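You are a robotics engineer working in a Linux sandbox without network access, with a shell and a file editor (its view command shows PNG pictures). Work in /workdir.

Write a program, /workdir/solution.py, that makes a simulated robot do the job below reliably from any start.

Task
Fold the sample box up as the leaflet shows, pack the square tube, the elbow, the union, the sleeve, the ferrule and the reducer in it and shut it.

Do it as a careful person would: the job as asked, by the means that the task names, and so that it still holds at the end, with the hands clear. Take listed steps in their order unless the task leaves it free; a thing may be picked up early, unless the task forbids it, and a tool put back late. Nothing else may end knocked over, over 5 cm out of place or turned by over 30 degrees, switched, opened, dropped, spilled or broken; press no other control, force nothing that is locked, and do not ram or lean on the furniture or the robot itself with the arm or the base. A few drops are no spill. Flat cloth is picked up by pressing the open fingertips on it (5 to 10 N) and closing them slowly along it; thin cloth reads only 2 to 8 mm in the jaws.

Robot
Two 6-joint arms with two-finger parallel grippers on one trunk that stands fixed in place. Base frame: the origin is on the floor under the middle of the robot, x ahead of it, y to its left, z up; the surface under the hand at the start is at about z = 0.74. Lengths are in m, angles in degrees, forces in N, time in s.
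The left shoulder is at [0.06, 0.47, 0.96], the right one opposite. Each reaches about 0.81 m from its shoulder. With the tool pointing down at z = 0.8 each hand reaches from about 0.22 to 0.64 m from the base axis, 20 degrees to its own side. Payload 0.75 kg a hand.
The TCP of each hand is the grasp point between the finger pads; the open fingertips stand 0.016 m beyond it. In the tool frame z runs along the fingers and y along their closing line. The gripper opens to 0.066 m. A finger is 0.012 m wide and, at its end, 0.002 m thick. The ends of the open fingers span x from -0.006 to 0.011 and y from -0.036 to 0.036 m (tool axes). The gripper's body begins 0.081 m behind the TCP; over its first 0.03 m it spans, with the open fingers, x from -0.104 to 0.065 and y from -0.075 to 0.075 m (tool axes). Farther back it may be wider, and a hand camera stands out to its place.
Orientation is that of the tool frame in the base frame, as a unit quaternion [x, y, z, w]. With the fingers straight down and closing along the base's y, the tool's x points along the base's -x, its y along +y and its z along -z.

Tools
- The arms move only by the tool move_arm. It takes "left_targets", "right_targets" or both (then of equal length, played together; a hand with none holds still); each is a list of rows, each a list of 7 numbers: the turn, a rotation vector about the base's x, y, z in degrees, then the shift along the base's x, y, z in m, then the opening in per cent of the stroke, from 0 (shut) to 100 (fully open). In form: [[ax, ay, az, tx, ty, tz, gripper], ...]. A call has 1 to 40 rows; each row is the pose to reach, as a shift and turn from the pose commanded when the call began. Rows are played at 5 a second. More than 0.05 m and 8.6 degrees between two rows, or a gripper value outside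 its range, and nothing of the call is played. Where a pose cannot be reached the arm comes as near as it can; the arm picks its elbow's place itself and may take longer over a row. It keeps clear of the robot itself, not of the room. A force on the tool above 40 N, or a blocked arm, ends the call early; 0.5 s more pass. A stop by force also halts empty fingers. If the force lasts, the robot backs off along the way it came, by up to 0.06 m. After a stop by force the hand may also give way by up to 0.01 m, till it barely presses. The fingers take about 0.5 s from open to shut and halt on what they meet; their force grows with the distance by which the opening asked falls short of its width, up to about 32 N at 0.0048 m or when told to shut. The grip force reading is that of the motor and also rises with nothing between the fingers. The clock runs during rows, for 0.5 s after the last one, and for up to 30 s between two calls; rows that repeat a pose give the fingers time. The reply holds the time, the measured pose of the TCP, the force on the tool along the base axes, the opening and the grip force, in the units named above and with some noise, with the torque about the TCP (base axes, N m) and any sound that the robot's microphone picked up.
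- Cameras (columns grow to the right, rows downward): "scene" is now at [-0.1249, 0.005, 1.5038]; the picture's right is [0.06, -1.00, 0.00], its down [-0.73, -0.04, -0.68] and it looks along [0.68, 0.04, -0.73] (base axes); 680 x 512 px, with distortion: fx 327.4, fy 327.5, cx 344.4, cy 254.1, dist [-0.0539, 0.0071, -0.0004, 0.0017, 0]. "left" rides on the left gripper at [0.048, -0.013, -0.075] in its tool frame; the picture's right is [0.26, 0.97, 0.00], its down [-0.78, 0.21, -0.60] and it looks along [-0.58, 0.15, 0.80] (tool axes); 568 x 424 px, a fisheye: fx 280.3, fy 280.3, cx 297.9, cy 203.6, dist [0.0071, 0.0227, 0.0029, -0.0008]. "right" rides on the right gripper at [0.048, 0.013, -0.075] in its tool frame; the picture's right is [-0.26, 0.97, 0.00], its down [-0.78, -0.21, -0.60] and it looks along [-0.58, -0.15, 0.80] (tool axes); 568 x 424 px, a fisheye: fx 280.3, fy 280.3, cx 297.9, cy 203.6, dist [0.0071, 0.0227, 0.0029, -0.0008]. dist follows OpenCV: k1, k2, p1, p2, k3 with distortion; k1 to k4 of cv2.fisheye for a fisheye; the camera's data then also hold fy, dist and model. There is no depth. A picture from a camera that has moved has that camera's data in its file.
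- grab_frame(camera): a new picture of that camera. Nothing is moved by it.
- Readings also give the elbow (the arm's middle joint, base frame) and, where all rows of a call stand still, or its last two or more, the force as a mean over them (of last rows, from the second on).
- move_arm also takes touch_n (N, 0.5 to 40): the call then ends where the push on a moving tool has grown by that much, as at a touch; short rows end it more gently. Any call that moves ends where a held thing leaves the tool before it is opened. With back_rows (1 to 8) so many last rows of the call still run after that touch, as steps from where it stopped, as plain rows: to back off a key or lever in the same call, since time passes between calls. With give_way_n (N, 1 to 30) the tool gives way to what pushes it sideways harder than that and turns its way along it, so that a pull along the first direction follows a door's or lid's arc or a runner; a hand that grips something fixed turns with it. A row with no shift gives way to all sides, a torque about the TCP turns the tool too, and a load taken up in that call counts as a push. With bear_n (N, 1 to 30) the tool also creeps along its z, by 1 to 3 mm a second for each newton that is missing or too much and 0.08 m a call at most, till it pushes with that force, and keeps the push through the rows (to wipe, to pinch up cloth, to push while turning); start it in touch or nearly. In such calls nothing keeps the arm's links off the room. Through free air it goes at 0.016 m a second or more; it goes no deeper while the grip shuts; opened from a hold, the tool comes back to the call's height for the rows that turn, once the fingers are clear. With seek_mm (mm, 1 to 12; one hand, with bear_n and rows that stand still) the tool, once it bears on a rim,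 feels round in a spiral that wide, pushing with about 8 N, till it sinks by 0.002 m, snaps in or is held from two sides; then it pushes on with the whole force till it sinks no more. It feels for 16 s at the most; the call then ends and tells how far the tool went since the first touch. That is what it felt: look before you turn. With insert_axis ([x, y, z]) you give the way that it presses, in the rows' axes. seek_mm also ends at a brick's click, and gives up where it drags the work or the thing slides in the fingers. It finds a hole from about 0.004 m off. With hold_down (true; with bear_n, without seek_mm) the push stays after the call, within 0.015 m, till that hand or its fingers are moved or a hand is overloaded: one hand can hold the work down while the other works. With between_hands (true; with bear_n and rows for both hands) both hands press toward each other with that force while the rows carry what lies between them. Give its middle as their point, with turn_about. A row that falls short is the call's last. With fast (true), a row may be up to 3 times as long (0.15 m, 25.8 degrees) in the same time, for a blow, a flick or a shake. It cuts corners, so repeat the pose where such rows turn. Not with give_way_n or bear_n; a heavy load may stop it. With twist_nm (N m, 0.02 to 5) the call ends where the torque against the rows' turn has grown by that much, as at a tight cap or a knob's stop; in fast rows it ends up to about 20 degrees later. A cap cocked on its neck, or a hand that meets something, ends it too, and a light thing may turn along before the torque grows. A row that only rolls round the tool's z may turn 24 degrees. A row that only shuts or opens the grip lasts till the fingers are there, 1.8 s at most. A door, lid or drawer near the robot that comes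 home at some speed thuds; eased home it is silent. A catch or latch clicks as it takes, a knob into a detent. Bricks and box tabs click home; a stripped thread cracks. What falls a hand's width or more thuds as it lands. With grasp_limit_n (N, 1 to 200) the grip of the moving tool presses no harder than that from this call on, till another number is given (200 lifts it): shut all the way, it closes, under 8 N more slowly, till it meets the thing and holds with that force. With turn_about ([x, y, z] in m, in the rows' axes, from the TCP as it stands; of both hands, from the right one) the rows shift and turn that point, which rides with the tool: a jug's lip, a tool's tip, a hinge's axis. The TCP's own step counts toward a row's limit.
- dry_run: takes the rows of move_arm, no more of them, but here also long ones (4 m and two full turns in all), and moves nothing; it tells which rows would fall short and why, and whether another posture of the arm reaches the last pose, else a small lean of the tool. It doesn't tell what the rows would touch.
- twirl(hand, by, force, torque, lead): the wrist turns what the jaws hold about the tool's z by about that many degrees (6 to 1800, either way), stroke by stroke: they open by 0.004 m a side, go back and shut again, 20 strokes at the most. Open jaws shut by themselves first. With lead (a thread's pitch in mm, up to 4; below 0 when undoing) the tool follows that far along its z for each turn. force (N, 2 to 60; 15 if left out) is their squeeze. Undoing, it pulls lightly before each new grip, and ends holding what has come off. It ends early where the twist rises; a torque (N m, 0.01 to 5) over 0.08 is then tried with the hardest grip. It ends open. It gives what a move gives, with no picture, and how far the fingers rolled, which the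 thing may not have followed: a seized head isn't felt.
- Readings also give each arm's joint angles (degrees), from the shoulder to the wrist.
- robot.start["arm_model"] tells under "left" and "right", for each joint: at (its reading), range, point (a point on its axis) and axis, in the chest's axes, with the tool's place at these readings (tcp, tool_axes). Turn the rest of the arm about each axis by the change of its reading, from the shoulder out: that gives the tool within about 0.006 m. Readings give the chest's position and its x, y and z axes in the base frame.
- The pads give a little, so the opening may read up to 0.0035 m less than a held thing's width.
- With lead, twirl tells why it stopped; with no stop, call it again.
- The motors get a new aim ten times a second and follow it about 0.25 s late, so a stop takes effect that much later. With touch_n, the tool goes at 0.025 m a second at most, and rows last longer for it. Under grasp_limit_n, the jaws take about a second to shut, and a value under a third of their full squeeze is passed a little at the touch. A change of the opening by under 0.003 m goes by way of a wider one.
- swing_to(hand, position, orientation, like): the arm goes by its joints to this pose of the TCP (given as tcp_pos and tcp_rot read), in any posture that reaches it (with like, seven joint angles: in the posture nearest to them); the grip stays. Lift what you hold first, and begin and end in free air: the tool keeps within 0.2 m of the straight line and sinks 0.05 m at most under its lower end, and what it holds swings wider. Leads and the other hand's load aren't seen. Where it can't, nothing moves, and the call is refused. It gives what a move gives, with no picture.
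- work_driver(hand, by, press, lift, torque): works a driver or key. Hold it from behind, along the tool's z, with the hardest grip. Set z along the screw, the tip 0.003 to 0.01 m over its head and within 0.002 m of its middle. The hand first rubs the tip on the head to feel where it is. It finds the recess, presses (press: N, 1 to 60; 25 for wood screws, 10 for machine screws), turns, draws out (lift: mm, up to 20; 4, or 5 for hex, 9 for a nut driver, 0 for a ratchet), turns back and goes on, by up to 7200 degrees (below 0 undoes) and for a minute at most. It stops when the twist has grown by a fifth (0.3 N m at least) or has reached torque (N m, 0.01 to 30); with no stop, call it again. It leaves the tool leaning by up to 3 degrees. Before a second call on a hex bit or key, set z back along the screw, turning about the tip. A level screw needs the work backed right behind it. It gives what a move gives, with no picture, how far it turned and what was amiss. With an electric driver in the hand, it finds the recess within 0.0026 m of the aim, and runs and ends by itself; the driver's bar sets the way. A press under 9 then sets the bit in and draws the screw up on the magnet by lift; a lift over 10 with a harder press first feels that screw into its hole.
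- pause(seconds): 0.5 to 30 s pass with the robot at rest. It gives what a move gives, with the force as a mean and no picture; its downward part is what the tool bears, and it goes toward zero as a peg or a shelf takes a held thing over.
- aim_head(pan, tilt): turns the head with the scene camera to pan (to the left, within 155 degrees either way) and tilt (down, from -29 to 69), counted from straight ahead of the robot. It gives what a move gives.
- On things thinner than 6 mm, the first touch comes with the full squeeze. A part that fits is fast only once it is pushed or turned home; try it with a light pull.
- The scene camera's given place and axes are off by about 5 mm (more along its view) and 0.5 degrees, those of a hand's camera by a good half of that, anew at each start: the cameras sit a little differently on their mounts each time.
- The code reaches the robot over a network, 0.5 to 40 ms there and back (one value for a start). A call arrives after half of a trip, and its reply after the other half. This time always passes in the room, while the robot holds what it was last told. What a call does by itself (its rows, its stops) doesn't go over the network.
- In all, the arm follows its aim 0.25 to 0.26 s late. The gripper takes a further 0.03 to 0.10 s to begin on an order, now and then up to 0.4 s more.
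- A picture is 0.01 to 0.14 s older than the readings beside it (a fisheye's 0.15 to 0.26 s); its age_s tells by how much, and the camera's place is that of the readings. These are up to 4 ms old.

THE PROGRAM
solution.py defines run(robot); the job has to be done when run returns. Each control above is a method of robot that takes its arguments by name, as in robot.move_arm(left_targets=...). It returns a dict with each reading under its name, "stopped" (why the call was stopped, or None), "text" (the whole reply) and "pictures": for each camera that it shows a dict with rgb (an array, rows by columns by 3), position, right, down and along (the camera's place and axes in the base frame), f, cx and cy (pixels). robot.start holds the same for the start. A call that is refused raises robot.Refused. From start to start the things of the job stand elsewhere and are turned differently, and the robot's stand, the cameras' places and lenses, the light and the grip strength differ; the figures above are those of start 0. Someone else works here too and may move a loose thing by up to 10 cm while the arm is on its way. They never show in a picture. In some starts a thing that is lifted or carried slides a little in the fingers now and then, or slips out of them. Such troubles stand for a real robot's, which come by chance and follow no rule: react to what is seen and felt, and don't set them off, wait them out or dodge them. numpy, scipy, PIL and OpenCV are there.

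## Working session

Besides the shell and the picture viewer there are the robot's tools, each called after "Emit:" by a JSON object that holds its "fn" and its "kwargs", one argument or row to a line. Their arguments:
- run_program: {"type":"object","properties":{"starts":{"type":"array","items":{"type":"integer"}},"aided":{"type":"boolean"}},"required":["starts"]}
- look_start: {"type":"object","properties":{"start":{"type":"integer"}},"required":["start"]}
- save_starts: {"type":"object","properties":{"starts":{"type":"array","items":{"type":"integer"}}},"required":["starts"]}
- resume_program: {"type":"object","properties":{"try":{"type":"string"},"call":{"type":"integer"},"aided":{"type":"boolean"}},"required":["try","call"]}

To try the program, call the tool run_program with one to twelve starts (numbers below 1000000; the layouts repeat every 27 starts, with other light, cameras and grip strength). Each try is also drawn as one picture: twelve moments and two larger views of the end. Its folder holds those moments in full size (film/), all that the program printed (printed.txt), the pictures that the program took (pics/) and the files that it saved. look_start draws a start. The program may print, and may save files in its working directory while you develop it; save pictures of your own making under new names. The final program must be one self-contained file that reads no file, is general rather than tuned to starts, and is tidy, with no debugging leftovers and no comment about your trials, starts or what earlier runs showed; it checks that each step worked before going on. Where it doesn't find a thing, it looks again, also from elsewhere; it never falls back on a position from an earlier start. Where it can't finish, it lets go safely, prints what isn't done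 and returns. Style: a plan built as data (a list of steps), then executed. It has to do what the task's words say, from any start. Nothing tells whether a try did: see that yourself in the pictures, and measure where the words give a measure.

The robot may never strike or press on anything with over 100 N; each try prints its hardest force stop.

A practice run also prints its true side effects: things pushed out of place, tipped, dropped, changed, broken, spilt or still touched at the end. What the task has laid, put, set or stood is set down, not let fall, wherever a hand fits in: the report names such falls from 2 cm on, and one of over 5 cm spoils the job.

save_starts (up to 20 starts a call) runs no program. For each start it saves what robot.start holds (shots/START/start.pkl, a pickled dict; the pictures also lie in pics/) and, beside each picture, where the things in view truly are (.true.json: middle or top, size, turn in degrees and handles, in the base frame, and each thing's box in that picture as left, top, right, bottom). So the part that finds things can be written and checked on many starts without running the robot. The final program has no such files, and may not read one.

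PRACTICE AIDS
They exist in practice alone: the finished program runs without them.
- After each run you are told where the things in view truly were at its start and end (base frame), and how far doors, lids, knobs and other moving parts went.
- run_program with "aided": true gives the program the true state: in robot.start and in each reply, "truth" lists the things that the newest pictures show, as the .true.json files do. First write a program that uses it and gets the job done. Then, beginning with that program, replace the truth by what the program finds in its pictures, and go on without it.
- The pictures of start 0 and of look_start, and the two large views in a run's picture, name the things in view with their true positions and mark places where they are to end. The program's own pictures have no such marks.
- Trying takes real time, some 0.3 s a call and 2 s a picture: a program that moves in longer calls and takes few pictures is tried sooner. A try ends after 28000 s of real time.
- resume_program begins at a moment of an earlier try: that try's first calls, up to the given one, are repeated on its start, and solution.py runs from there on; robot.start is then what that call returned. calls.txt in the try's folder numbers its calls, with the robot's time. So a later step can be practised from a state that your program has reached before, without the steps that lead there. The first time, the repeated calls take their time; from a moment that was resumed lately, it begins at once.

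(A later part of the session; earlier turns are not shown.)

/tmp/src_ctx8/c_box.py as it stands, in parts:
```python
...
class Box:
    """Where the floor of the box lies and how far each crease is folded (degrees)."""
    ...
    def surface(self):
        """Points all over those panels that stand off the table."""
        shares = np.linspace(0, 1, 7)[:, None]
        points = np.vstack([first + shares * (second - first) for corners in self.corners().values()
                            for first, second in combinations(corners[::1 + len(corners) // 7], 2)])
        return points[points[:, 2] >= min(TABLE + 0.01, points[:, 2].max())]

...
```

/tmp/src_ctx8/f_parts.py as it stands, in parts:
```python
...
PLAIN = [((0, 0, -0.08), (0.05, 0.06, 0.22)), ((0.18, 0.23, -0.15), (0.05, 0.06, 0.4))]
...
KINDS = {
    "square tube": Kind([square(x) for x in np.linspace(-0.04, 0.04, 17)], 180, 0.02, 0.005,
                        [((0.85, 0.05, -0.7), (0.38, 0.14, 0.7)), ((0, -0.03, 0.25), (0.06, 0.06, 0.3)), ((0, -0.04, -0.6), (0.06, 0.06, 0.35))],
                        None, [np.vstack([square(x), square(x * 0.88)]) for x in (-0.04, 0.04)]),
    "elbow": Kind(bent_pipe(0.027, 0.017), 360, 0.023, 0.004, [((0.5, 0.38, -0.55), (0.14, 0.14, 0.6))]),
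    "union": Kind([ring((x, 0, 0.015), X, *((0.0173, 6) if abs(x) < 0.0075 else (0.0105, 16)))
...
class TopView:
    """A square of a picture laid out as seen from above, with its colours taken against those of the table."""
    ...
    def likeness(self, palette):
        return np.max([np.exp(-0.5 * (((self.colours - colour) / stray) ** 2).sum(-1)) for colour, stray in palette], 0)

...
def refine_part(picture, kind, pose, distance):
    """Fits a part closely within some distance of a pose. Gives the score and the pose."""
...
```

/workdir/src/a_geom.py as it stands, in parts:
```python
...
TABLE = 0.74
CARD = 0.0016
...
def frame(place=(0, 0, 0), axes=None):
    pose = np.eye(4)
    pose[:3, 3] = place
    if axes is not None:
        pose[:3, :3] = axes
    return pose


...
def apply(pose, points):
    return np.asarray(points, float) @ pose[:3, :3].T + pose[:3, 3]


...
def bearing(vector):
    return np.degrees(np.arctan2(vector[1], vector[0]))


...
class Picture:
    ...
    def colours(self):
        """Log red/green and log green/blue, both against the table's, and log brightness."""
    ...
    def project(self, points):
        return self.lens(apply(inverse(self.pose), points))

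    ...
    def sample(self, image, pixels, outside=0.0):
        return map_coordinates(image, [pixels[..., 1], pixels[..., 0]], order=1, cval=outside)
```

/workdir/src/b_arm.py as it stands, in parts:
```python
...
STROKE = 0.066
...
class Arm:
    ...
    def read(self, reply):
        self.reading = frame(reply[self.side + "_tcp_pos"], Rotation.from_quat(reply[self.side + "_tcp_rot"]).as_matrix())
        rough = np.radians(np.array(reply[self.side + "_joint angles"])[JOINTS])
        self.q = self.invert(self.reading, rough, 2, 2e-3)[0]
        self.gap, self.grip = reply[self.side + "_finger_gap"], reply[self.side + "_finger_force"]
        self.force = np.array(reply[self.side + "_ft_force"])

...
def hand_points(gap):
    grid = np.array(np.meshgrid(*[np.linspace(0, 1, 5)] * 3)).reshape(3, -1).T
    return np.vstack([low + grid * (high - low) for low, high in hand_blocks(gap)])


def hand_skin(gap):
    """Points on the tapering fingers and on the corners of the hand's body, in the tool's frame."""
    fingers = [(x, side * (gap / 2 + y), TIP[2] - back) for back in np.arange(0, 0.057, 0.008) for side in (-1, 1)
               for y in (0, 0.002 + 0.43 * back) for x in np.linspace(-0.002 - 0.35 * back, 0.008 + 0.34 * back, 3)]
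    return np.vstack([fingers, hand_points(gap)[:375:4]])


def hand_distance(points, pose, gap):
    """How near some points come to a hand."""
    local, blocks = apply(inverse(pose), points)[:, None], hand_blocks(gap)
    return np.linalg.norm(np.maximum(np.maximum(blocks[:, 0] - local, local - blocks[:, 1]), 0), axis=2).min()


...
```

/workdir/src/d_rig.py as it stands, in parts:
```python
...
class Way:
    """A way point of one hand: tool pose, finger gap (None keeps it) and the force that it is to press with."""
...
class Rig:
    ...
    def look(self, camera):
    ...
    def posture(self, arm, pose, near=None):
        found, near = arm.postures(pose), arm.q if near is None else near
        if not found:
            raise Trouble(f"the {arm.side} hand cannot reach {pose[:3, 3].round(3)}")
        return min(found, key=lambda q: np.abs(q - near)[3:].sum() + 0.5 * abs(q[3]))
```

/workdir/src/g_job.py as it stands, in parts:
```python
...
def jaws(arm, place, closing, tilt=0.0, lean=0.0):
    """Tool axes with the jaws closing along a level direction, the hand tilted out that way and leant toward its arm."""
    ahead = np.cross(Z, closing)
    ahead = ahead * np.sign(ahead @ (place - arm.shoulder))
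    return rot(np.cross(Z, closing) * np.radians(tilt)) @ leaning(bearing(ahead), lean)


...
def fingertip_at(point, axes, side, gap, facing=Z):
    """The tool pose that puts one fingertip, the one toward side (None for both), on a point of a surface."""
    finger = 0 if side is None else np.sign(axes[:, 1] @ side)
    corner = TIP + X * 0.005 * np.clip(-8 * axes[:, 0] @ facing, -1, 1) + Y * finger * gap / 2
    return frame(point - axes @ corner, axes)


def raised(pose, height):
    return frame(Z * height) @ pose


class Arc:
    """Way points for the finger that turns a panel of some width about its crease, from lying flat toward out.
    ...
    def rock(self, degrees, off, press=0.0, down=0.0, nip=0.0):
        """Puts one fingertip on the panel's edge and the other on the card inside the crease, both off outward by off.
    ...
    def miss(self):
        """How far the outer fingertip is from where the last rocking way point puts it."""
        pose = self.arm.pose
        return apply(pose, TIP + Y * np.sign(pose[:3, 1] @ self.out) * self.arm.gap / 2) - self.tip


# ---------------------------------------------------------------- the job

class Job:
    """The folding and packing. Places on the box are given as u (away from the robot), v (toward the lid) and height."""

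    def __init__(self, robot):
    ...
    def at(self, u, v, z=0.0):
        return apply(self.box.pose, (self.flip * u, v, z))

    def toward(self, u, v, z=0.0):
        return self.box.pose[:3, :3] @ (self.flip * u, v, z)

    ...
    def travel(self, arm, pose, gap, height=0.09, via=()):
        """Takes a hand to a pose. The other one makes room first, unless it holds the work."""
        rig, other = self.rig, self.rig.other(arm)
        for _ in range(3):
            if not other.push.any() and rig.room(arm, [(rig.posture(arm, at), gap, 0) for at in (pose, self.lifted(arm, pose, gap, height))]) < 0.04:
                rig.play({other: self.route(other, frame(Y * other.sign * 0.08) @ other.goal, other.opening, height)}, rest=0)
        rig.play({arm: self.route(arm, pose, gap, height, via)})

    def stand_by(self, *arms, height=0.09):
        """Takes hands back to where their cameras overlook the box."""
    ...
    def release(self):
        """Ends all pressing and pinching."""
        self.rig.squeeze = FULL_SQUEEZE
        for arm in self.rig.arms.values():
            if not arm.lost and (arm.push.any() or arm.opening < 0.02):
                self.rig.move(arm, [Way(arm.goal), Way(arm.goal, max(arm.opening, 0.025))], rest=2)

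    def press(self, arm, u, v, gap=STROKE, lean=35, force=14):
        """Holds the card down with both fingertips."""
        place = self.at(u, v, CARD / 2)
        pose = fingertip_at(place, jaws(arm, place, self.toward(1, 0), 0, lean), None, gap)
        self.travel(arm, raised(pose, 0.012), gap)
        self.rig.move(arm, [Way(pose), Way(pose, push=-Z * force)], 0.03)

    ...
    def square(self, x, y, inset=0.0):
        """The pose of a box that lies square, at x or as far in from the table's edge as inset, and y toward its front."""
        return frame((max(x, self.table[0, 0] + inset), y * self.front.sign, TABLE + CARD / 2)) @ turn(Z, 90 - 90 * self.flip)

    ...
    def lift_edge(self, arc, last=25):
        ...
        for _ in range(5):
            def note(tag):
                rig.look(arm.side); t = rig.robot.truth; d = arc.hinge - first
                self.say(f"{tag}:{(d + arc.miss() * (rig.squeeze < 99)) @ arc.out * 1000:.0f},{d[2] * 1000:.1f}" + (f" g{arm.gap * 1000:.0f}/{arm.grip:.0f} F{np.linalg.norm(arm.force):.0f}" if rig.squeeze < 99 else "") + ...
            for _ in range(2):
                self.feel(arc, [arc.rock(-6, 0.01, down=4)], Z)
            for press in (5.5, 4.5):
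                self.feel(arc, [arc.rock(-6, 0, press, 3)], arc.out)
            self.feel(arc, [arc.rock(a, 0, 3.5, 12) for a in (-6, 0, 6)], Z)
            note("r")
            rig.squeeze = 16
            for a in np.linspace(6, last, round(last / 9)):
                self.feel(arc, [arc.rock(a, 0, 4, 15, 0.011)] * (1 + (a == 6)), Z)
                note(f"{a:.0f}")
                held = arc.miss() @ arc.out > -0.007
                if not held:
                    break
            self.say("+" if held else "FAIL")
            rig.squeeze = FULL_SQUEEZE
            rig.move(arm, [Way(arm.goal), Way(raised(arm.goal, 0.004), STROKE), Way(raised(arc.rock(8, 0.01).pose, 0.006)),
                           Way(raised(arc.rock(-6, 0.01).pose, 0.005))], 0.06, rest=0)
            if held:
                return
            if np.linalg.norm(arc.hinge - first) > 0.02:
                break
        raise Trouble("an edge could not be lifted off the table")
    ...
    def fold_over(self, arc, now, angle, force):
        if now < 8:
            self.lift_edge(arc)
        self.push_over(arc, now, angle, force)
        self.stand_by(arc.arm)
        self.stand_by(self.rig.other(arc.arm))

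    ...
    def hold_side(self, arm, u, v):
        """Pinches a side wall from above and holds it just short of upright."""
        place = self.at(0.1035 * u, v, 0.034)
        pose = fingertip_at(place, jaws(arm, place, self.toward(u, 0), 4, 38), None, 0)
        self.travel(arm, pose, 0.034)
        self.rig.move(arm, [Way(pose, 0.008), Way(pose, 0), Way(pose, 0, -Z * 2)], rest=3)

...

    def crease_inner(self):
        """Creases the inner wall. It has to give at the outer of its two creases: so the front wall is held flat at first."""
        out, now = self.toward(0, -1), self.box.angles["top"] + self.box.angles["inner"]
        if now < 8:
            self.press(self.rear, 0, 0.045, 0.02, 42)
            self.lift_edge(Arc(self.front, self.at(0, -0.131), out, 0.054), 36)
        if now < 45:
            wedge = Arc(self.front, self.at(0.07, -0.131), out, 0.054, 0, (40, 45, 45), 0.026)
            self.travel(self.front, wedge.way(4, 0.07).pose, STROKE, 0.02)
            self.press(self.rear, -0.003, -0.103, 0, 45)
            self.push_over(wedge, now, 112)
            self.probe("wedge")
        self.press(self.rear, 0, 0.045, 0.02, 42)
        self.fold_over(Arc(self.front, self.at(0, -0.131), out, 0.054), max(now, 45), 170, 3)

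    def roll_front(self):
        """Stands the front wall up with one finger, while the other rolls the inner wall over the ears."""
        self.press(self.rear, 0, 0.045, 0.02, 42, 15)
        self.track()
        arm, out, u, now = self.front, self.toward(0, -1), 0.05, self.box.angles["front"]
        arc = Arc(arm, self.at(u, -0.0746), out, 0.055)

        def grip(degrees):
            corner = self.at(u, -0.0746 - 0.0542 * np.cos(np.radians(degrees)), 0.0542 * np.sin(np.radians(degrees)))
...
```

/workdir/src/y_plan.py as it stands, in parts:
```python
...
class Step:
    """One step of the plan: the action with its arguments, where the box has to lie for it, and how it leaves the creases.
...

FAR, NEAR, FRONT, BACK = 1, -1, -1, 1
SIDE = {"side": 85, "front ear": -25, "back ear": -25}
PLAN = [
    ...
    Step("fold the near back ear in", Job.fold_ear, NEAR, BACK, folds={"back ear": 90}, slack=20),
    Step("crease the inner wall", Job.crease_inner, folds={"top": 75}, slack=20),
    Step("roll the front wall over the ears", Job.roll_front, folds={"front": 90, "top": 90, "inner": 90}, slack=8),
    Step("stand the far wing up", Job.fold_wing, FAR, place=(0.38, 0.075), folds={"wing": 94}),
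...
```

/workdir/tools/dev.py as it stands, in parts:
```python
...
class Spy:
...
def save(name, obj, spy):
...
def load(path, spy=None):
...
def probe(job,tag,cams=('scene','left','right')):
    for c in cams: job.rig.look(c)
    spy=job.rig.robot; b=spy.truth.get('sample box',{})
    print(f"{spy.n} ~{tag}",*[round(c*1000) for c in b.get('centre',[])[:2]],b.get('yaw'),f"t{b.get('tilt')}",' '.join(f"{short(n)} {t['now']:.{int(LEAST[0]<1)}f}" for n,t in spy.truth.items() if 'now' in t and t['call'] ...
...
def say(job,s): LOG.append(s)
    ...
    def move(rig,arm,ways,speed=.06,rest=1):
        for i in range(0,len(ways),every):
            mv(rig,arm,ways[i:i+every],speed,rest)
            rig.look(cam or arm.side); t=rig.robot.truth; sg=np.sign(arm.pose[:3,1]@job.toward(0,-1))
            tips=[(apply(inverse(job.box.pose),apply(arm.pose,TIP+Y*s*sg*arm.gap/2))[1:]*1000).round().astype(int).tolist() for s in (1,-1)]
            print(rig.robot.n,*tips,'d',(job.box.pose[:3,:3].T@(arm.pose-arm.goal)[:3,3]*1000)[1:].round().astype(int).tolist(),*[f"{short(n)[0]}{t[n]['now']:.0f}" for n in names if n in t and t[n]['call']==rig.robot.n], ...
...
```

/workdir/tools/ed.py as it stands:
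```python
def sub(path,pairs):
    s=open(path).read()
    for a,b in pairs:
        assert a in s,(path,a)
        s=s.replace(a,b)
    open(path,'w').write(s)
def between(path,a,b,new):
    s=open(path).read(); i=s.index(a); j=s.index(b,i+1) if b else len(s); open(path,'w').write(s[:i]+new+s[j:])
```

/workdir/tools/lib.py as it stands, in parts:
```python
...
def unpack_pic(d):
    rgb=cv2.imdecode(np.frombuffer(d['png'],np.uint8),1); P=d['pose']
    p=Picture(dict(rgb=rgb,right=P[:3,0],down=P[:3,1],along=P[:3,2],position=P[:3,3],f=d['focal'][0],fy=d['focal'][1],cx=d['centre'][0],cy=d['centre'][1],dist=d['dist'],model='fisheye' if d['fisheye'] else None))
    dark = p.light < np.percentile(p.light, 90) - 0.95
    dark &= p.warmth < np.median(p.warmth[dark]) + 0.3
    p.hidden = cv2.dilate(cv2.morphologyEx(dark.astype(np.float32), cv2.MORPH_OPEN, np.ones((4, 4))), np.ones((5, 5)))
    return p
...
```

```bash
cd /workdir; cat runs/077_start12/printed.txt | cut -c1-900 | head -50; cat /tmp/p2.py | head -60; cat tools/lib.py
```

```text
0 27 
1 29 <29 squ 0.84 e9 elb 1.20 e5 uni 1.12 e7 sle 1.16 e6 fer 1.11 e3 red 1.35 e4>
2 47 (31 red 1.03 d4 e1) gap 41.0 gap 41.0 (38 red 1.50 d3 e2) (40 fer 1.00 d3 e1) gap 24.0 gap 23.9 (47 fer 1.05 d4 e1)
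3 99 [53 0.86] p:-4,-0.6 p:-5,-0.6 r:-5,-1.1 6:-5,-1.5 g66/7 12:-5,-0.9 g66/8 19:-5,-2.4 g53/0 25:-5,-2.5 g53/0 FAIL p:-10,-0.1 p:-12,-0.1 r:-12,-0.8 6:-12,-1.3 g66/8 12:-12,-0.9 g66/7 19:-12,-0.9 g65/7 25:-12,-0.8 g63/8 + [99 0.93 moved 11 6 Lside 82 Lfe -23 Lbe -22]
4 140 [105 0.90 Lfe -21/-18] [111 0.92 Lbe -18/-18] p:-5,-0.2 =1 p:-6,-0.2 =1 r:-6,-0.6 =6 6:-6,-0.7 g66/7 =6 12:-6,-1.0 g66/7 =12 19:-6,-0.9 g65/8 =18 25:-6,-1.2 g65/8 =24 + [140 0.93 Rside 83 Rfe -27/-28 Rbe -31/-32]
5 157 [146 0.88] [157 0.91 Lfe 92]
6 167 [167 0.90 Rfe 92/91]
7 177 [177 0.88 Lbe 92]
8 187 [187 0.89 Rbe 91/91]
220 ~wedge 417 7 -179.0 t0 Rbe 91 Rside 85 Lbe 91 inner 7 Rfe 90 Lfe 90 Lside 80 l d[-1, 2, -1] F[2, 0, 3] g66 r d[-2, -2, 1] F[6, 10, 17] g0
9 230 p:-4,-1.0 p:-4,-1.0 r:-4,-1.0 =3 =3 6:-4,-1.2 g66/7 =3 =3 12:-4,-1.1 g66/8 =6 =6 18:-4,-1.2 g65/8 =9 =8 24:-4,-1.1 g64/7 =12 =11 30:-4,-0.8 g64/7 =16 =13 36:-4,-0.9 g64/7 =22 =13 + [230 0.87 moved 31 1 top 4/1]
crease the inner wall: the fold is not as it should be
NOT DONE crease the inner wall
10 283 [236 0.85 Rside 85/85 Lside 81/80 Lfe 92/90 Lbe 91/91] w2.1 w1.7 w1.5 w0.0 w0.3 w0.2 w0.1 clicks 0 [283 0.84 front -1/0 top 0/0 inner 8/6]
roll the front wall over the ears: the fold is not as it should be
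NOT DONE roll the front wall over the ears
11 378 [290 0.82] [296 0.82] p:-4,-1.6 p:-6,-1.6 r:-6,-1.3 =6 6:-6,-1.5 g66/7 =6 12:-6,-2.3 g54/0 19:-6,-2.8 g54/0 25:-6,-3.0 g52/0 FAIL p:-10,-1.5 p:-11,-1.5 r:-11,-1.3 =6 6:-11,-1.5 g66/7 =6 12:-11,-2.5 g54/0 19:-11,-2.7 g53/0 25:-11,-3.1 g53/0 FAIL p:-13,-1.6 =1 p:-14,-1.6 =1 r:-14,-1.4 =5 6:-14,-1.6 g66/8 =5 12:-14,-3.0 g54/0 =1 19:-14,-2.8 g54/0 =1 25:-14,-2.9 g53/0 =1 FAIL p:-17,-1.2 =2 p:-17,-1.2 =2 r:-17,-1.4 =6 6:-17,-1.6 g66/8 =6 12:-17,-1.3 g65/8 =13 19:-17,-1.3 g65/8 =18 25:-17,-0.9 g63/7 =25 + [378 0.89 moved 10 8 Lwing 92/92]
12 480 [384 0.88] [390 0.88] [396 0.88] [402 0.88] [408 0.89] [414 0.89] [420 0.89] [426 0.89] [432 0.88] p:-4,-0.7 p:-4,-0.7 r:-4,-1.3 =5 6:-4,-1.4 g66/8 =5 12:-4,-1.7 g66/7 =10 19:-4,-2.8 g53/0 =1 25:-4,-3.1 g53/0 =1 FAIL p:-8,-0.7 =1 p:-9,-0.7 =1 r:-9,-1.5 =6 6:-9,-1.5 g66/8 =6 12:-9,-1.6 g66/8 =11 19:-9,-1.5 g65/7 =18 25:-9,-1.6 g64/7 =24 + [480 0.89 moved 17 4 Rwing 92/92]
13 517 [486 0.85] p:-1,-1.6 =1 p:-1,-1.6 =1 r:-1,-1.6 =6 6:-1,-1.6 g66/8 =6 12:-1,-1.7 g66/7 =12 19:-1,-1.9 g65/7 =18 25:-1,-1.6 g64/7 =24 + [517 0.90 flap 52/56]
14 545 [523 0.86] [529 0.83] [545 0.86 moved 50 0 back 2 lid 0/-2]
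stand the back wall up: the fold is not as it should be
NOT DONE stand the back wall up
DONE t 949.0
exec(open('/workdir/tools/lib.py').read()); exec(open('/workdir/tools/dev.py').read())
job=load('/workdir/runs/066_start12/a.pkl'); rig=job.rig
for a in rig.arms.values(): a.offsets=np.zeros(6)
def reach(a,P): return np.linalg.norm(P[:3,3]-.2*P[:3,2]-a.shoulder)
def check(tag,place,pinarm,pin,arm,hinge,out,W,lean,tilts=(6,14,14),end=170,last=45):
  for edge in (.30,):
    job.table[0,0]=edge; job.box=Box(job.square(*place[:3]))
    u,v,gap,ln=pin; pl=job.at(u,v,CARD/2); P=fingertip_at(pl,jaws(pinarm,pl,job.toward(1,0),0,ln),None,gap)
    arc=Arc(arm,job.at(*hinge),job.toward(*out),W,lean,tilts)
    def room(w): return min(hand_distance(apply(w.pose,hand_points(w.gap)),P,gap),hand_distance(apply(P,hand_points(gap)),w.pose,w.gap))
    R=[arc.rock(a,0.012*(a<0)) for a in (-6,12,20,28,last)]; F=[arc.way(a) for a in np.linspace(30,end,8)]
    print(tag,edge,f'pin {reach(pinarm,P):.3f} rock',[round(reach(arm,w.pose)*1000) for w in R],[round(room(w)*1000) for w in R],'fold',round(max(reach(arm,w.pose) for w in F)*1000),round(min(room(w) for w in F)*1000))
F,R=job.front,job.rear

for last in (38,):
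  for pv,pu,ln in ((.01,.02,45),(.02,.02,45),(.015,.02,42)):
    check(f'near side {pv} {pu}',(.413,0,.175),R,(pu,pv,.045,ln),F,(-.101,-.055),(-1,0),.0543,25,last=last)
  for pv,pu,ln in ((.165,.018,45),(.158,.018,45)):
    check(f'near wing {pv} {pu}',(.402,.1,.168),F,(pu,pv,.045,ln),R,(-.0975,.234),(-1,0),.0465,25,last=last)
  check('flap',(.41,.1,0),F,(-0.015,.165,.02,45),R,(0.015,.2705),(0,1),.0465,0,(6,14,32),112,38)
  check('inner',(.415,.02,0),R,(0,.045,.02,42),F,(0,-.131),(0,-1),.054,0,last=50)
import glob,pickle,json,os,sys
from PIL import Image,ImageDraw
for f in sorted(glob.glob('/workdir/src/[a-y]_*.py')): exec(compile(open(f).read(),f,'exec'))
np.set_printoptions(precision=4,suppress=True,linewidth=200)
def loadpic(png):
    d=json.load(open(png[:-4]+'.json')); d['rgb']=np.array(Image.open(png).convert('RGB')); return Picture(d)
def truth(s):
    seen={}
    for c in ['scene','left','right']:
        for t in json.load(open(f'/workdir/shots/{s}/pics/000_{c}.true.json'))['things']: seen.setdefault(t['name'],t)
    return seen
def unpack_pic(d):
    rgb=cv2.imdecode(np.frombuffer(d['png'],np.uint8),1); P=d['pose']
    p=Picture(dict(rgb=rgb,right=P[:3,0],down=P[:3,1],along=P[:3,2],position=P[:3,3],f=d['focal'][0],fy=d['focal'][1],cx=d['centre'][0],cy=d['centre'][1],dist=d['dist'],model='fisheye' if d['fisheye'] else None))
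    dark = p.light < np.percentile(p.light, 90) - 0.95
    dark &= p.warmth < np.median(p.warmth[dark]) + 0.3
    p.hidden = cv2.dilate(cv2.morphologyEx(dark.astype(np.float32), cv2.MORPH_OPEN, np.ones((4, 4))), np.ones((5, 5)))
    return p
def true_pose(n,t):
    c=np.array(t['centre']); P=frame((c[0],c[1],TABLE))@turn(Z,t['yaw'])
    if n=='elbow': P=P@turn(Z,45)@frame((0,-.0105,0))
    return P
```

```bash
cd /workdir; sed -n 1,75p src/c_box.py; sed -n 1,75p src/a_geom.py
```

```text
# ---------------------------------------------------------------- the box

def mirrored(half):
    return half + [(-x, y) for x, y in reversed(half)]


def blank_panels():
    """Each panel of the flat blank: its parent, a point on its crease, the way it extends from there, its outline.

    The blank's frame has its origin in the middle of the floor, y toward the lid and z up.
    """
    panels = {
        "floor": (None, (0, 0), Y, mirrored([(0.101, -0.0746), (0.101, 0.0746)])),
        "front": ("floor", (0, -0.0746), -Y, mirrored([(0.1015, -0.1288), (0.1015, -0.0746)])),
        "top": ("front", (0, -0.1288), -Y, mirrored([(0.099, -0.1333), (0.099, -0.1288)])),
        "inner": ("top", (0, -0.1333), -Y, mirrored([(0.096, -0.185), (0.099, -0.1333)])),
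        "back": ("floor", (0, 0.0746), Y, mirrored([(0.101, 0.0746), (0.101, 0.1285)])),
        "lid": ("back", (0, 0.1285), Y, mirrored([(0.0975, 0.1285), (0.0975, 0.2705)])),
        "flap": ("lid", (0, 0.2705), Y, mirrored([(0.093, 0.2705), (0.0805, 0.317)])),
    }
    side = [(0.101, -0.0722), (0.1553, -0.0722), (0.1553, 0.0722), (0.101, 0.0722)]
    front_ear = [(0.1033, -0.1305), (0.1445, -0.1305), (0.1535, -0.111), (0.1535, -0.0722), (0.1033, -0.0722)]
    back_ear = [(0.1033, 0.0722), (0.1535, 0.0722), (0.1535, 0.112), (0.1435, 0.1315), (0.1033, 0.1315)]
    wing = [(0.0975, 0.1345), (0.105, 0.1362), (0.113, 0.141), (0.129, 0.1585), (0.144, 0.186), (0.144, 0.2495),
            (0.0975, 0.266)]
    for sign, mark in ((1, "+"), (-1, "-")):
        for name, parent, pivot, way, outline in (
                ("side", "floor", (0.101, 0), X, side),
                ("front ear", "side" + mark, (0.128, -0.0722), -Y, front_ear),
                ("back ear", "side" + mark, (0.128, 0.0722), Y, back_ear),
                ("wing", "lid", (0.0975, 0.2), X, wing)):
            panels[name + mark] = (parent, (sign * pivot[0], pivot[1]), way * [sign, 1, 1],
                                   [(sign * x, y) for x, y in outline[::sign]])
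    return {name: (parent, np.array([*pivot, 0.0]), way, np.array([(x, y, 0.0) for x, y in outline]))
            for name, (parent, pivot, way, outline) in panels.items()}


PANELS = blank_panels()
NAMES = list(PANELS)


def carried_by(name):
    """The panel and all that hang on it."""
    return [name] + [further for other in NAMES if PANELS[other][0] == name for further in carried_by(other)]


def edge_samples(step=0.005):
    """Points along the cut edges and creases: panel, place, outward normal and the panel beyond a crease (or -1)."""
    rows = []
    for index, (name, (parent, pivot, way, outline)) in enumerate(PANELS.items()):
        for first, second in zip(outline, np.roll(outline, -1, 0)):
            length = np.linalg.norm(second - first)
            normal = np.cross(unit(second - first), Z)
            count = int(length / step) if length > 0.007 else 0
            for share in (np.arange(count) + 0.5) / max(count, 1):
                place = first + share * (second - first)
                if any(PANELS[child][0] == name and abs((place - PANELS[child][1]) @ PANELS[child][2]) < 1e-4
                       for child in NAMES):
                    continue
                crease = parent is not None and abs((place - pivot) @ way) < 1e-4
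                rows.append((index, place, normal, NAMES.index(parent) if crease else -1))
    return [np.array(column) for column in zip(*rows)]


EDGES = edge_samples()


class Box:
    """Where the floor of the box lies and how far each crease is folded (degrees)."""

    def __init__(self, pose, angles=None):
        self.pose = pose
        self.angles = dict.fromkeys(NAMES[1:], 0.0) | (angles or {})
import re
from functools import cached_property
from itertools import combinations

import cv2
import numpy as np
from scipy.ndimage import gaussian_filter, map_coordinates, median_filter
from scipy.optimize import least_squares
from scipy.spatial.distance import cdist
from scipy.spatial.transform import Rotation

TABLE = 0.74
CARD = 0.0016
X, Y, Z = np.eye(3)


class Trouble(Exception):
    """A step that could not be done."""


class Halted(Trouble):
    """A move that ended early."""


# ---------------------------------------------------------------- geometry

def unit(v):
    v = np.asarray(v, float)
    return v / (np.linalg.norm(v, axis=-1, keepdims=True) + 1e-12)


def rot(vector):
    """Rotation matrix of a rotation vector in radians."""
    return cv2.Rodrigues(np.asarray(vector, float))[0]


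def rotvec(matrix):
    return Rotation.from_matrix(matrix).as_rotvec()


def frame(place=(0, 0, 0), axes=None):
    pose = np.eye(4)
    pose[:3, 3] = place
    if axes is not None:
        pose[:3, :3] = axes
    return pose


def turn(axis, degrees, pivot=(0, 0, 0)):
    """The rigid motion that turns about an axis through a pivot."""
    axes = rot(unit(axis) * np.radians(degrees))
    return frame(pivot - axes @ np.asarray(pivot, float), axes)


def inverse(pose):
    return frame(-pose[:3, :3].T @ pose[:3, 3], pose[:3, :3].T)


def apply(pose, points):
    return np.asarray(points, float) @ pose[:3, :3].T + pose[:3, 3]


def twist(values):
    """A small motion given as rotation vector and shift."""
    return frame(values[3:6], rot(values[:3]))


def blend(first, second, share):
    step = rotvec(second[:3, :3] @ first[:3, :3].T)
    return frame(first[:3, 3] + share * (second[:3, 3] - first[:3, 3]), rot(step * share) @ first[:3, :3])


def apart(first, second):
    """Distance and angle (degrees) between two poses."""
    return (np.linalg.norm(first[:3, 3] - second[:3, 3]),
```

```bash
cd /workdir; cp -r src /tmp/src_ctx10; cat > /tmp/e1.py <<'EOF'
exec(open('/workdir/tools/ed.py').read())
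between('/workdir/src/g_job.py','    def crease_inner(self):','    def roll_front(self):','''    def under_inner(self, crease, radius, degrees, force=0.0, inset=0.01):
        """The way point at which the inner wall's near edge rests on the front hand's slanted finger, at radius from a crease."""
        cos, sin, near = np.cos(np.radians(degrees)), np.sin(np.radians(degrees)), self.toward(-1, 0)
        tip = self.at(inset - 0.0975, crease - radius * cos - 0.01, max(radius * sin - 0.013, 0.002))
        return Way(fingertip_at(tip, jaws(self.front, tip, near, 38), near, STROKE), STROKE, force * self.toward(0.5, sin, cos))

    def open_front(self):
        """Tips the box so that a finger gets under its front, and bends that up far enough to stay off the table."""
        rig, front, rear = self.rig, self.front, self.rear
        self.hold_side(rear, NEAR, 0.03)
        hold, clear = rear.goal, self.under_inner(-0.0746, 0.08, 0, inset=-0.008)
        self.travel(front, clear.pose, STROKE)
        rig.move(rear, [Way(raised(hold, 0.017))], rest=2)
        self.probe("tipped")
        rig.move(front, [self.under_inner(-0.0746, 0.08, 0)], 0.04)
        rig.move(rear, [Way(hold, 0, -Z * 4)])
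        self.probe("under")
        rig.move(front, [self.under_inner(-0.0746, 0.08, a, 1) for a in (15, 25, 33)], 0.04, rest=2)
        self.probe("bent")
        rig.move(front, [self.under_inner(-0.0746, 0.08, a) for a in (20, 0)] + [clear])
        self.release()
        self.stand_by(front, rear)

    def start_inner(self):
        """Bends the inner wall up with the front wall held flat. Pushed close to its two creases, it gives at the outer one."""
        rig, front, clear = self.rig, self.front, self.under_inner(-0.1288, 0.025, 0, inset=-0.008)
        self.travel(front, clear.pose, STROKE)
        rig.move(front, [self.under_inner(-0.1288, 0.025, 0, inset=0.007)], 0.04)
        self.probe("under")
        self.press(self.rear, -0.003, -0.106, 0, 45)
        self.probe("pinned")
        for part in ((30, 45), (60, 75), (90, 102, 112)):
            rig.move(front, [self.under_inner(-0.1288, 0.026, a, 3) for a in part], 0.035, rest=2)
            self.probe(f"{part[-1]}")
        rig.move(front, [self.under_inner(-0.1288, 0.026, a) for a in (90, 60, 30)] + [clear])
        self.release()
        self.stand_by(front, self.rear)

    def crease_inner(self):
        self.press(self.rear, 0, 0.045, 0.02, 42)
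        self.fold_over(Arc(self.front, self.at(0, -0.131), self.toward(0, -1), 0.054), 45, 170, 3)

''')
sub('/workdir/src/y_plan.py',[('''    Step("crease the inner wall", Job.crease_inner, folds={"top": 75}, slack=20),
''','''    Step("bend the front off the table", Job.open_front, folds={"front": 12}, slack=8),
    Step("bend the inner wall up", Job.start_inner, folds={"top": 55}, slack=25),
    Step("crease the inner wall", Job.crease_inner, folds={"top": 85}, slack=17),
'''),('FAR, NEAR, FRONT, BACK = 1, -1, -1, 1\n','')])
sub('/workdir/src/g_job.py',[('''# ---------------------------------------------------------------- the job
''','''# ---------------------------------------------------------------- the job

FAR, NEAR, FRONT, BACK = 1, -1, -1, 1

'''),
('''            def note(tag):
                rig.look(arm.side); t = rig.robot.truth; d = arc.hinge - first
                self.say(f"{tag}:{(d + arc.miss() * (rig.squeeze < 99)) @ arc.out * 1000:.0f},{d[2] * 1000:.1f}" + (f" g{arm.gap * 1000:.0f}/{arm.grip:.0f} F{np.linalg.norm(arm.force):.0f}" if rig.squeeze < 99 else "") + "".join(f"={v['now']:.0f}" for n, v in t.items() if n in self.watched and v["call"] == rig.robot.n and v["now"] > 0.5))
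''',''),('            note("r")\n',''),('                note(f"{a:.0f}")\n',''),('rig.squeeze = 16','rig.squeeze = 10'),('arc.rock(a, 0, 4, 15, 0.011)','arc.rock(a, 0, 4, 13, 0.011)'),('self.say("+" if held else "FAIL")','self.say("+" if held else f"-{a:.0f}")')])
EOF
python3 /tmp/e1.py; cat tools/ed.py; cat > /tmp/p5.py <<'EOF'
exec(open('/workdir/tools/lib.py').read()); exec(open('/workdir/tools/dev.py').read())
job=load('/workdir/runs/066_start12/a.pkl'); rig=job.rig
for a in rig.arms.values(): a.offsets=np.zeros(6)
def reach(a,P): return round(1000*np.linalg.norm(P[:3,3]-.2*P[:3,2]-a.shoulder))
F,R=job.front,job.rear
job.table[0,0]=.25; job.box=Box(job.square(.405,.02),{'side+':85,'side-':85,'front ear+':90,'front ear-':90,'back ear+':90,'back ear-':90})
def room(w,P,gap): return round(1000*min(hand_distance(apply(w.pose,hand_points(w.gap)),P,gap),hand_distance(apply(P,hand_points(gap)),w.pose,w.gap)))
def plate(w):
    P=apply(w.pose,hand_points(w.gap)); return round(1000*np.hypot(np.maximum(P[:,0]-.17,0),np.maximum(P[:,2]-.83,0)).min())
def boxd(w):
    return round(1000*cdist(apply(w.pose,hand_skin(w.gap)),job.box.surface()[job.box.surface()[:,2]>TABLE+.01]).min())
for v in (0,.03,.055):
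    place=job.at(-.1035,v,.034); H=fingertip_at(place,jaws(R,place,job.toward(-1,0),4,38),None,0)
    W=[job.under_inner(-.0746,.08,0,inset=-.008)]+[job.under_inner(-.0746,.08,a) for a in (0,25,33)]
    print(v,reach(R,H),[room(w,H,0) for w in W],[reach(F,w.pose) for w in W],[plate(w) for w in W],[boxd(w) for w in W])
pl=job.at(-.003,-.106,CARD/2); P=fingertip_at(pl,jaws(R,pl,job.toward(1,0),0,45),None,0)
W=[job.under_inner(-.1288,.026,a) for a in (0,30,60,90,112)]
print(reach(R,P),[room(w,P,0) for w in W],[boxd(w) for w in W],[np.degrees(rig.posture(F,w.pose)).round() for w in W[::4]])
EOF
python3 /tmp/p5.py
```

```text
def sub(path,pairs):
    s=open(path).read()
    for a,b in pairs:
        assert a in s,(path,a)
        s=s.replace(a,b)
    open(path,'w').write(s)
def between(path,a,b,new):
    s=open(path).read(); i=s.index(a); j=s.index(b,i+1) if b else len(s); open(path,'w').write(s[:i]+new+s[j:])
0 429 [46, 41, 26, 19] [318, 326, 332, 337] [15, 33, 35, 38] [61, 52, 63, 61]
0.03 404 [70, 67, 55, 49] [318, 326, 332, 337] [15, 33, 35, 38] [61, 52, 63, 61]
0.055 384 [93, 91, 80, 74] [318, 326, 332, 337] [15, 33, 35, 38] [61, 52, 63, 61]
567 [30, 29, 29, 29, 25] [52, 52, 56, 45, 36] [array([ 63.,  27., 126., -79.,  34.,  43.]), array([ 65.,  28., 119., -70.,  37.,  35.])]
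```

```bash
cd /workdir; ls runs/063_start7/*.pkl | tr '\n' ' '; echo; grep -n "" runs/063_start7/printed.txt | cut -c1-420 | tail -22; sed -n 75,165p src/a_geom.py
```

```text
runs/063_start7/part031.pkl runs/063_start7/part038.pkl runs/063_start7/part040.pkl runs/063_start7/part047.pkl runs/063_start7/part049.pkl runs/063_start7/part056.pkl runs/063_start7/part560.pkl runs/063_start7/part567.pkl runs/063_start7/part575.pkl runs/063_start7/part582.pkl runs/063_start7/part590.pkl runs/063_start7/part597.pkl runs/063_start7/s0_27.pkl runs/063_start7/s10_288.pkl runs/063_start7/s11_351.pkl runs/063_start7/s12_382.pkl runs/063_start7/s13_495.pkl runs/063_start7/s14_528.pkl runs/063_start7/s15_556.pkl runs/063_start7/s16_558.pkl runs/063_start7/s17_573.pkl runs/063_start7/s18_588.pkl runs/063_start7/s1_29.pkl runs/063_start7/s2_56.pkl runs/063_start7/s3_92.pkl runs/063_start7/s4_148.pkl runs/063_start7/s5_165.pkl runs/063_start7/s6_175.pkl runs/063_start7/s7_185.pkl runs/063_start7/s8_195.pkl runs/063_start7/s9_259.pkl runs/063_start7/view062.pkl runs/063_start7/view068.pkl runs/063_start7/view092.pkl runs/063_start7/view098.pkl runs/063_start7/view104.pkl runs/063_start7/view148.pkl runs/063_start7/view154.pkl runs/063_start7/view165.pkl runs/063_start7/view175.pkl runs/063_start7/view185.pkl runs/063_start7/view195.pkl runs/063_start7/view259.pkl runs/063_start7/view288.pkl runs/063_start7/view294.pkl runs/063_start7/view351.pkl runs/063_start7/view357.pkl runs/063_start7/view382.pkl runs/063_start7/view388.pkl runs/063_start7/view455.pkl runs/063_start7/view461.pkl runs/063_start7/view495.pkl runs/063_start7/view501.pkl runs/063_start7/view528.pkl runs/063_start7/view534.pkl runs/063_start7/view540.pkl runs/063_start7/view556.pkl runs/063_start7/view571.pkl runs/063_start7/view586.pkl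 runs/063_start7/view601.pkl 
72:                  ~~~~~~~~~~~~~^^^^^^^^^^^^^^^^^^^^^^
74:    return _quantile_unchecked(
75:        a, q, axis, out, overwrite_input, method, keepdims, weights)
77:    return _ureduce(a,
78:                    func=_quantile_ureduce_func,
79:    ...<5 lines>...
80:                    overwrite_input=overwrite_input,
81:                    method=method)
83:    r = func(a, **kwargs)
85:    result = _quantile(arr,
86:                       quantiles=q,
87:    ...<2 lines>...
88:                       out=out,
89:                       weights=wgt)
91:    slices_having_nans = np.isnan(arr[-1, ...])
92:                                  ~~~^^^^^^^^^
93:IndexError: index -1 is out of bounds for axis 0 with size 0
    return (np.linalg.norm(first[:3, 3] - second[:3, 3]),
            np.degrees(np.linalg.norm(rotvec(second[:3, :3] @ first[:3, :3].T))))


def wrap(degrees):
    return (degrees + 180) % 360 - 180


def heading(degrees):
    return np.array([np.cos(np.radians(degrees)), np.sin(np.radians(degrees)), 0.0])


def bearing(vector):
    return np.degrees(np.arctan2(vector[1], vector[0]))


def tool_axes(along, closing):
    """Tool axes with the fingers along one direction and their closing line nearest to another."""
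    z = unit(along)
    y = unit(closing - z * np.dot(closing, z))
    return np.column_stack([np.cross(y, z), y, z])


# ---------------------------------------------------------------- pictures

class Picture:
    """One picture with its lens, its pose in the room and two maps: log brightness and log red/blue."""

    def __init__(self, data):
        self.rgb = np.asarray(data["rgb"])[..., :3]
        axes = Rotation.from_matrix(np.column_stack([data["right"], data["down"], data["along"]])).as_matrix()
        self.pose = frame(data["position"], axes)
        self.focal = np.array([data["f"], data.get("fy", data["f"])], float)
        self.centre = np.array([data["cx"], data["cy"]], float)
        self.dist = np.array(data.get("dist", np.zeros(5)), float)
        self.fisheye = data.get("model") == "fisheye"
        values = self.rgb.astype(np.float32) + 4
        self.warmth = gaussian_filter(np.log(values[..., 0] / values[..., 2]), 0.8)
        self.light = gaussian_filter(np.log(values.mean(2)), 0.7)
        self.hidden = np.zeros(self.light.shape, np.float32)

    @cached_property
    def colours(self):
        """Log red/green and log green/blue, both against the table's, and log brightness."""
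        logs = np.log(gaussian_filter(self.rgb.astype(np.float32) + 4, (0.7, 0.7, 0)))
        pixels = self.project(np.stack(np.broadcast_arrays(np.arange(0.3, 0.68, 0.008)[:, None], np.arange(-0.52, 0.52, 0.008), TABLE), -1))
        light, warmth = self.sample(self.light, pixels), self.sample(self.warmth, pixels)
        if (light > 0).sum() < 100:
            raise Trouble("the table is not in view")
        lit = light > np.percentile(light[light > 0], 90) - 0.5
        table = pixels[lit & (warmth < np.percentile(warmth[lit], 15) + 0.12)]
        return [layer - np.median(self.sample(layer, table)) for layer in (logs[..., 0] - logs[..., 1], logs[..., 1] - logs[..., 2])] + [self.light]

    @cached_property
    def brown(self):
        """Up to 1 where the picture shows card, down to -1 where it shows something else, 0 where the robot hides it."""
        return np.clip((self.colours[0] + self.colours[1] - 0.23) / 0.12, -1, 1) * (1 - self.hidden)

    def lens(self, local):
        """Pixels of points given in the camera's frame."""
        k = self.dist
        if self.fisheye:
            radius = np.hypot(local[..., 0], local[..., 1]) + 1e-12
            angle = np.minimum(np.arctan2(radius, local[..., 2]), 1.7)
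            a2 = angle * angle
            scale = angle * (1 + a2 * (k[0] + a2 * (k[1] + a2 * (k[2] + a2 * k[3])))) / radius
            return local[..., :2] * scale[..., None] * self.focal + self.centre
        depth = np.maximum(local[..., 2], 1e-3)
        x, y = local[..., 0] / depth, local[..., 1] / depth
        r2 = np.minimum(x * x + y * y, 3.0)
        gain = 1 + r2 * (k[0] + r2 * (k[1] + r2 * k[4]))
        bent = np.stack([x * gain + 2 * k[2] * x * y + k[3] * (r2 + 2 * x * x),
                         y * gain + k[2] * (r2 + 2 * y * y) + 2 * k[3] * x * y], -1)
        return bent * self.focal + self.centre

    def project(self, points):
        return self.lens(apply(inverse(self.pose), points))

    def rays(self, pixels):
        pixels = np.asarray(pixels, float).reshape(-1, 1, 2)
        matrix = np.array([[self.focal[0], 0, self.centre[0]], [0, self.focal[1], self.centre[1]], [0, 0, 1]])
        undo = cv2.fisheye.undistortPoints if self.fisheye else cv2.undistortPoints
        flat = undo(pixels, matrix, self.dist).reshape(-1, 2)
        return unit(np.column_stack([flat, np.ones(len(flat))])) @ self.pose[:3, :3].T

    def on_plane(self, pixels, height):
        rays = self.rays(pixels)
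        return self.pose[:3, 3] + rays * ((height - self.pose[2, 3]) / rays[:, 2])[:, None]

    def sample(self, image, pixels, outside=0.0):
        return map_coordinates(image, [pixels[..., 1], pixels[..., 0]], order=1, cval=outside)
```

```bash
cd /workdir; cat > /tmp/v5.py <<'EOF'
exec(open('/workdir/tools/lib.py').read())
ims=[]
for f in sys.argv[1:]:
    d=pickle.load(open(f,'rb')); p=unpack_pic(d['pic']); n=d['name']
    s,pose=refine_part(p,KINDS[n],d['before'],.02)
    v=TopView(p,d['box'][0][:3,3],.13,.0008); px=p.project(v.places)
    rgb=np.stack([p.sample(p.rgb[...,c].astype(float),px) for c in range(3)],-1)
    lk=(v.likeness(KINDS[n].palette)-v.likeness(PLAIN))*127+128
    ims.append(np.vstack([rgb,np.dstack([lk]*3)]))
    c=v.colours[100:230,100:230].reshape(-1,3)
    print(f,n,round(s,2),np.percentile(c,[20,50,80],axis=0).round(2).tolist())
Image.fromarray(np.hstack(ims).clip(0,255).astype(np.uint8)).save('/tmp/a.png')
EOF
python3 /tmp/v5.py runs/063_start7/part5{67,82,97}.pkl; grep -n "^1[5-9]\|^2[0-9]" runs/063_start7/printed.txt | cut -c1-500
```

```text
runs/063_start7/part567.pkl square tube 0.55 [[-0.0, -0.01, -0.0], [0.01, 0.0, 0.14], [0.02, 0.03, 0.21]]
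runs/063_start7/part582.pkl elbow 0.57 [[0.19, 0.24, -0.22], [0.2, 0.26, 0.28], [0.37, 0.38, 0.74]]
runs/063_start7/part597.pkl union 0.59 [[0.15, 0.22, -0.39], [0.2, 0.26, 0.14], [0.48, 0.42, 0.43]]
23:15 556 [534 0.80] [540 0.80] [556 0.88 back 29 lid 7/8]
24:16 558 <558 squ 0.75 e5 elb 1.06 e6 uni 1.06 e6 sle 1.16 e8 fer 0.91 e7 red 1.55 e7>
25:17 567 (560 squ 0.92 d3 e3) gap 19.1 gap 19.1 (567 squ 0.55 d2 e5)
27:17 573 [571 0.84] <573 squ 0.89 e4 elb 1.08 e6 uni 1.06 e6 sle 1.15 e8 fer 0.91 e6 red 1.55 e7>
28:18 582 (575 elb 1.58 d1 e6) gap 23.1 gap 22.6 (582 elb 0.57 d2 e3)
30:18 588 [586 0.81] <588 squ 0.72 e80/48 elb 0.81 e5 uni 1.05 e6 sle 1.15 e8 fer 0.90 e7 red 1.54 e7>
31:19 597 (590 uni 1.56 d3 e4) gap 31.7 gap 31.7 (597 uni 0.59 d3 e5)
33:19 608 [601 0.83] <606 squ 0.73 e294/60 elb 0.83 e3 uni 0.72 e663/-46 sle 1.15 e8 fer 0.89 e6 red 1.57 e7>
```

View /tmp/a.png

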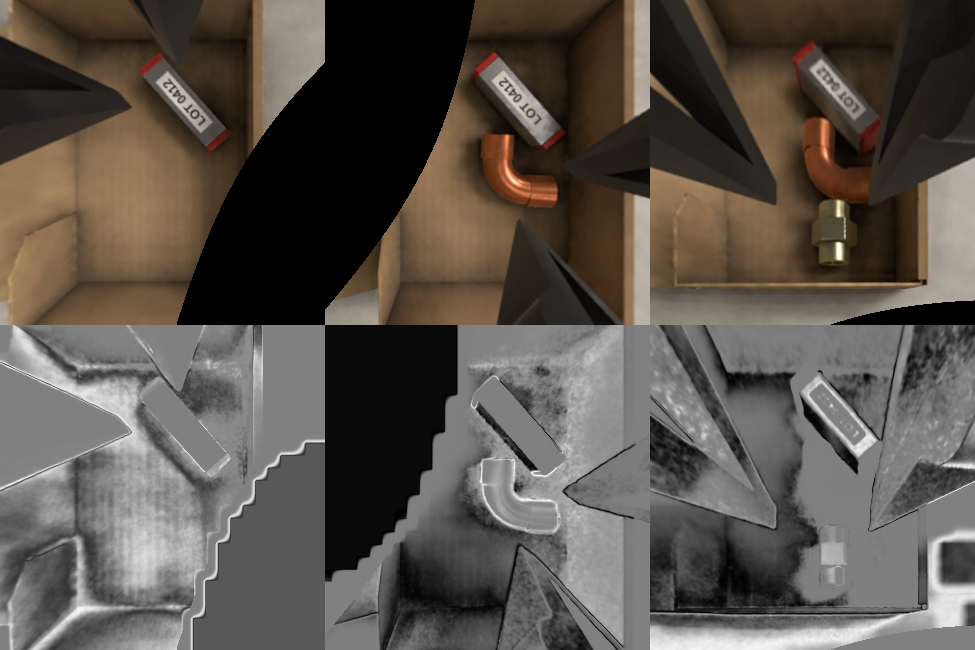

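```bash
cd /workdir; head -12 runs/061_start0/printed.txt | cut -c1-700; echo ----; head -30 runs/064_start2/printed.txt | cut -c1-700; ls runs/061_start0/part* runs/064_start2/part*; cat > /tmp/v6.py <<'EOF'
exec(open('/workdir/tools/lib.py').read())
for f in sys.argv[1:]:
    d=pickle.load(open(f,'rb')); p=unpack_pic(d['pic']); B=d['box'][0]
    print(f,[(n[:3],[round(float(refine_part(p,KINDS[n],frame((*apply(B,(x,y,0))[:2],TABLE)),.02)[0]),2) for x,y in ((-.05,.02),(0,.03),(.05,.02))]) for n in KINDS])
EOF
python3 /tmp/v6.py runs/063_start7/part5{67,82,97}.pkl
```

```text
0 27 
1 29 <29 squ 0.76 e7 elb 1.02 e12 uni 1.11 e7 sle 1.05 e3 fer 1.09 e4 red 1.55 e5>
2 65 (31 red 1.49 d1 e4) gap 40.8 gap 40.8 (38 red 1.54 d2 e4) (40 uni 1.63 d2 e6) gap 32.2 gap 32.1 (47 uni 1.29 d17 e10 tilt73) (49 elb 1.57 d5 e9) gap 23.7 gap 23.7 (56 elb 1.48 d3 e6) (58 sle 1.14 d2 e4) gap 31.8 gap 31.8 (65 sle 1.28 d1 e3)
3 119 [71 0.86] [77 0.86] [83 0.86] [89 0.87] [95 0.87] 48 49+ [119 0.92 Rside 84 Rfe -28 Rbe -28]
4 169 [125 0.89 Rfe -24/-22] [131 0.88] 52 52 50 51+ [169 0.92 Lside 83 Lfe -30/-30 Lbe -31/-32]
5 186 [175 0.87] [186 0.91 Rfe 91]
6 196 [196 0.91 Lfe 89/91]
  [200 move_arm] stopped in row 21 (left hand): the held thing left the tool
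7 202 
fold the far back ear in: it found no way there; nothing moved
7 208 [208 0.88 Rbe 95]
8 218 [218 0.86 Lbe 90/90]
----
0 27 
1 29 <29 squ 0.89 e15 elb 1.16 e15 uni 1.01 e12/9 sle 1.14 e7 fer 1.09 e4 red 1.48 e7>
2 47 (31 red 1.44 d2 e8) gap 40.6 gap 40.6 (38 red 1.57 d1 e8) (40 elb 1.56 d1 e14) gap 23.4 gap 23.4 (47 elb 0.58 d20 e19/-19 tilt21)
make room for folding: the elbow is not where it should be
  [52 move_arm] heard: thud, thud
2 80 [51 0.92] <80 squ 1.05 e13 elb 0.57 MISS uni 1.14 e12 sle 1.30 e6 fer 1.15 e7 red 1.65 e7>
make room for folding: not found: elbow
NOT DONE make room for folding
runs/061_start0/part031.pkl
runs/061_start0/part038.pkl
runs/061_start0/part040.pkl
runs/061_start0/part047.pkl
runs/061_start0/part049.pkl
runs/061_start0/part056.pkl
runs/061_start0/part058.pkl
runs/061_start0/part065.pkl
runs/064_start2/part031.pkl
runs/064_start2/part038.pkl
runs/064_start2/part040.pkl
runs/064_start2/part047.pkl
runs/063_start7/part567.pkl [('squ', [0.26, 0.18, 0.29]), ('elb', [-0.01, -0.03, 0.21]), ('uni', [0.15, 0.07, 0.35]), ('sle', [0.01, -0.06, 0.28]), ('fer', [-0.01, -0.06, 0.12]), ('red', [0.0, -0.08, 0.1])]
runs/063_start7/part582.pkl [('squ', [0.04, 0.21, 0.22]), ('elb', [0.03, 0.2, 0.27]), ('uni', [0.05, 0.22, 0.24]), ('sle', [-0.04, 0.24, 0.2]), ('fer', [0.05, 0.1, 0.13]), ('red', [0.05, 0.23, 0.24])]
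runs/063_start7/part597.pkl [('squ', [0.2, 0.41, 0.29]), ('elb', [0.1, 0.34, 0.27]), ('uni', [0.05, 0.3, 0.23]), ('sle', [0.27, 0.19, 0.22]), ('fer', [0.18, 0.38, 0.14]), ('red', [0.01, 0.17, 0.19])]
```

```bash
cd /workdir; cat > /tmp/v7.py <<'EOF'
exec(open('/workdir/tools/lib.py').read())
ims=[]
for f in sys.argv[1:]:
    d=pickle.load(open(f,'rb')); p=unpack_pic(d['pic']); n=d['name']
    u,v=p.project(d['before'][:3,3]).astype(int)
    im=Image.fromarray(p.rgb).crop((u-120,v-120,u+120,v+120)).rotate(180); ims.append(np.array(im))
    print(f,d['before'][:3,3],round(bearing(d['before'][:3,0])),{k:d['truth'][n][k] for k in ('centre','yaw','tilt')})
Image.fromarray(np.hstack(ims)).save('/tmp/a.png')
EOF
python3 /tmp/v7.py runs/061_start0/part04{0,7}.pkl runs/064_start2/part04{0,7}.pkl; python3 - <<'EOF'
exec(open('/workdir/tools/lib.py').read()); exec(open('/workdir/tools/dev.py').read())
print(load('/workdir/runs/064_start2/s1_29.pkl').table)
EOF
sed -n 40,52p runs/064_start2/calls.txt | cut -c1-200
```

```text
runs/061_start0/part040.pkl [0.379 0.302 0.74 ] 72 {'centre': [0.372, 0.302, 0.755], 'yaw': 70.0, 'tilt': 0}
runs/061_start0/part047.pkl [0.388 0.373 0.74 ] 0 {'centre': [0.388, 0.35, 0.757], 'yaw': 175.0, 'tilt': 73}
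runs/064_start2/part040.pkl [0.5505 0.3175 0.74  ] -69 {'centre': [0.546, 0.326, 0.752], 'yaw': -113.0, 'tilt': 7}
runs/064_start2/part047.pkl [0.548 0.337 0.74 ] 0 {'centre': [0.538, 0.354, 0.825], 'yaw': -41.0, 'tilt': 21}
[[ 0.3 -0.7]
 [ 0.8  0.6]]
40 75.4 s grab_frame
41 78.1 s move_arm
42 79.8 s move_arm
43 85.1 s move_arm
44 87.5 s move_arm
45 89.1 s move_arm
46 91.0 s move_arm
47 91.1 s grab_frame
48 97.8 s move_arm
49 97.8 s grab_frame
50 97.9 s grab_frame
51 97.9 s grab_frame
52 106.4 s move_arm
```

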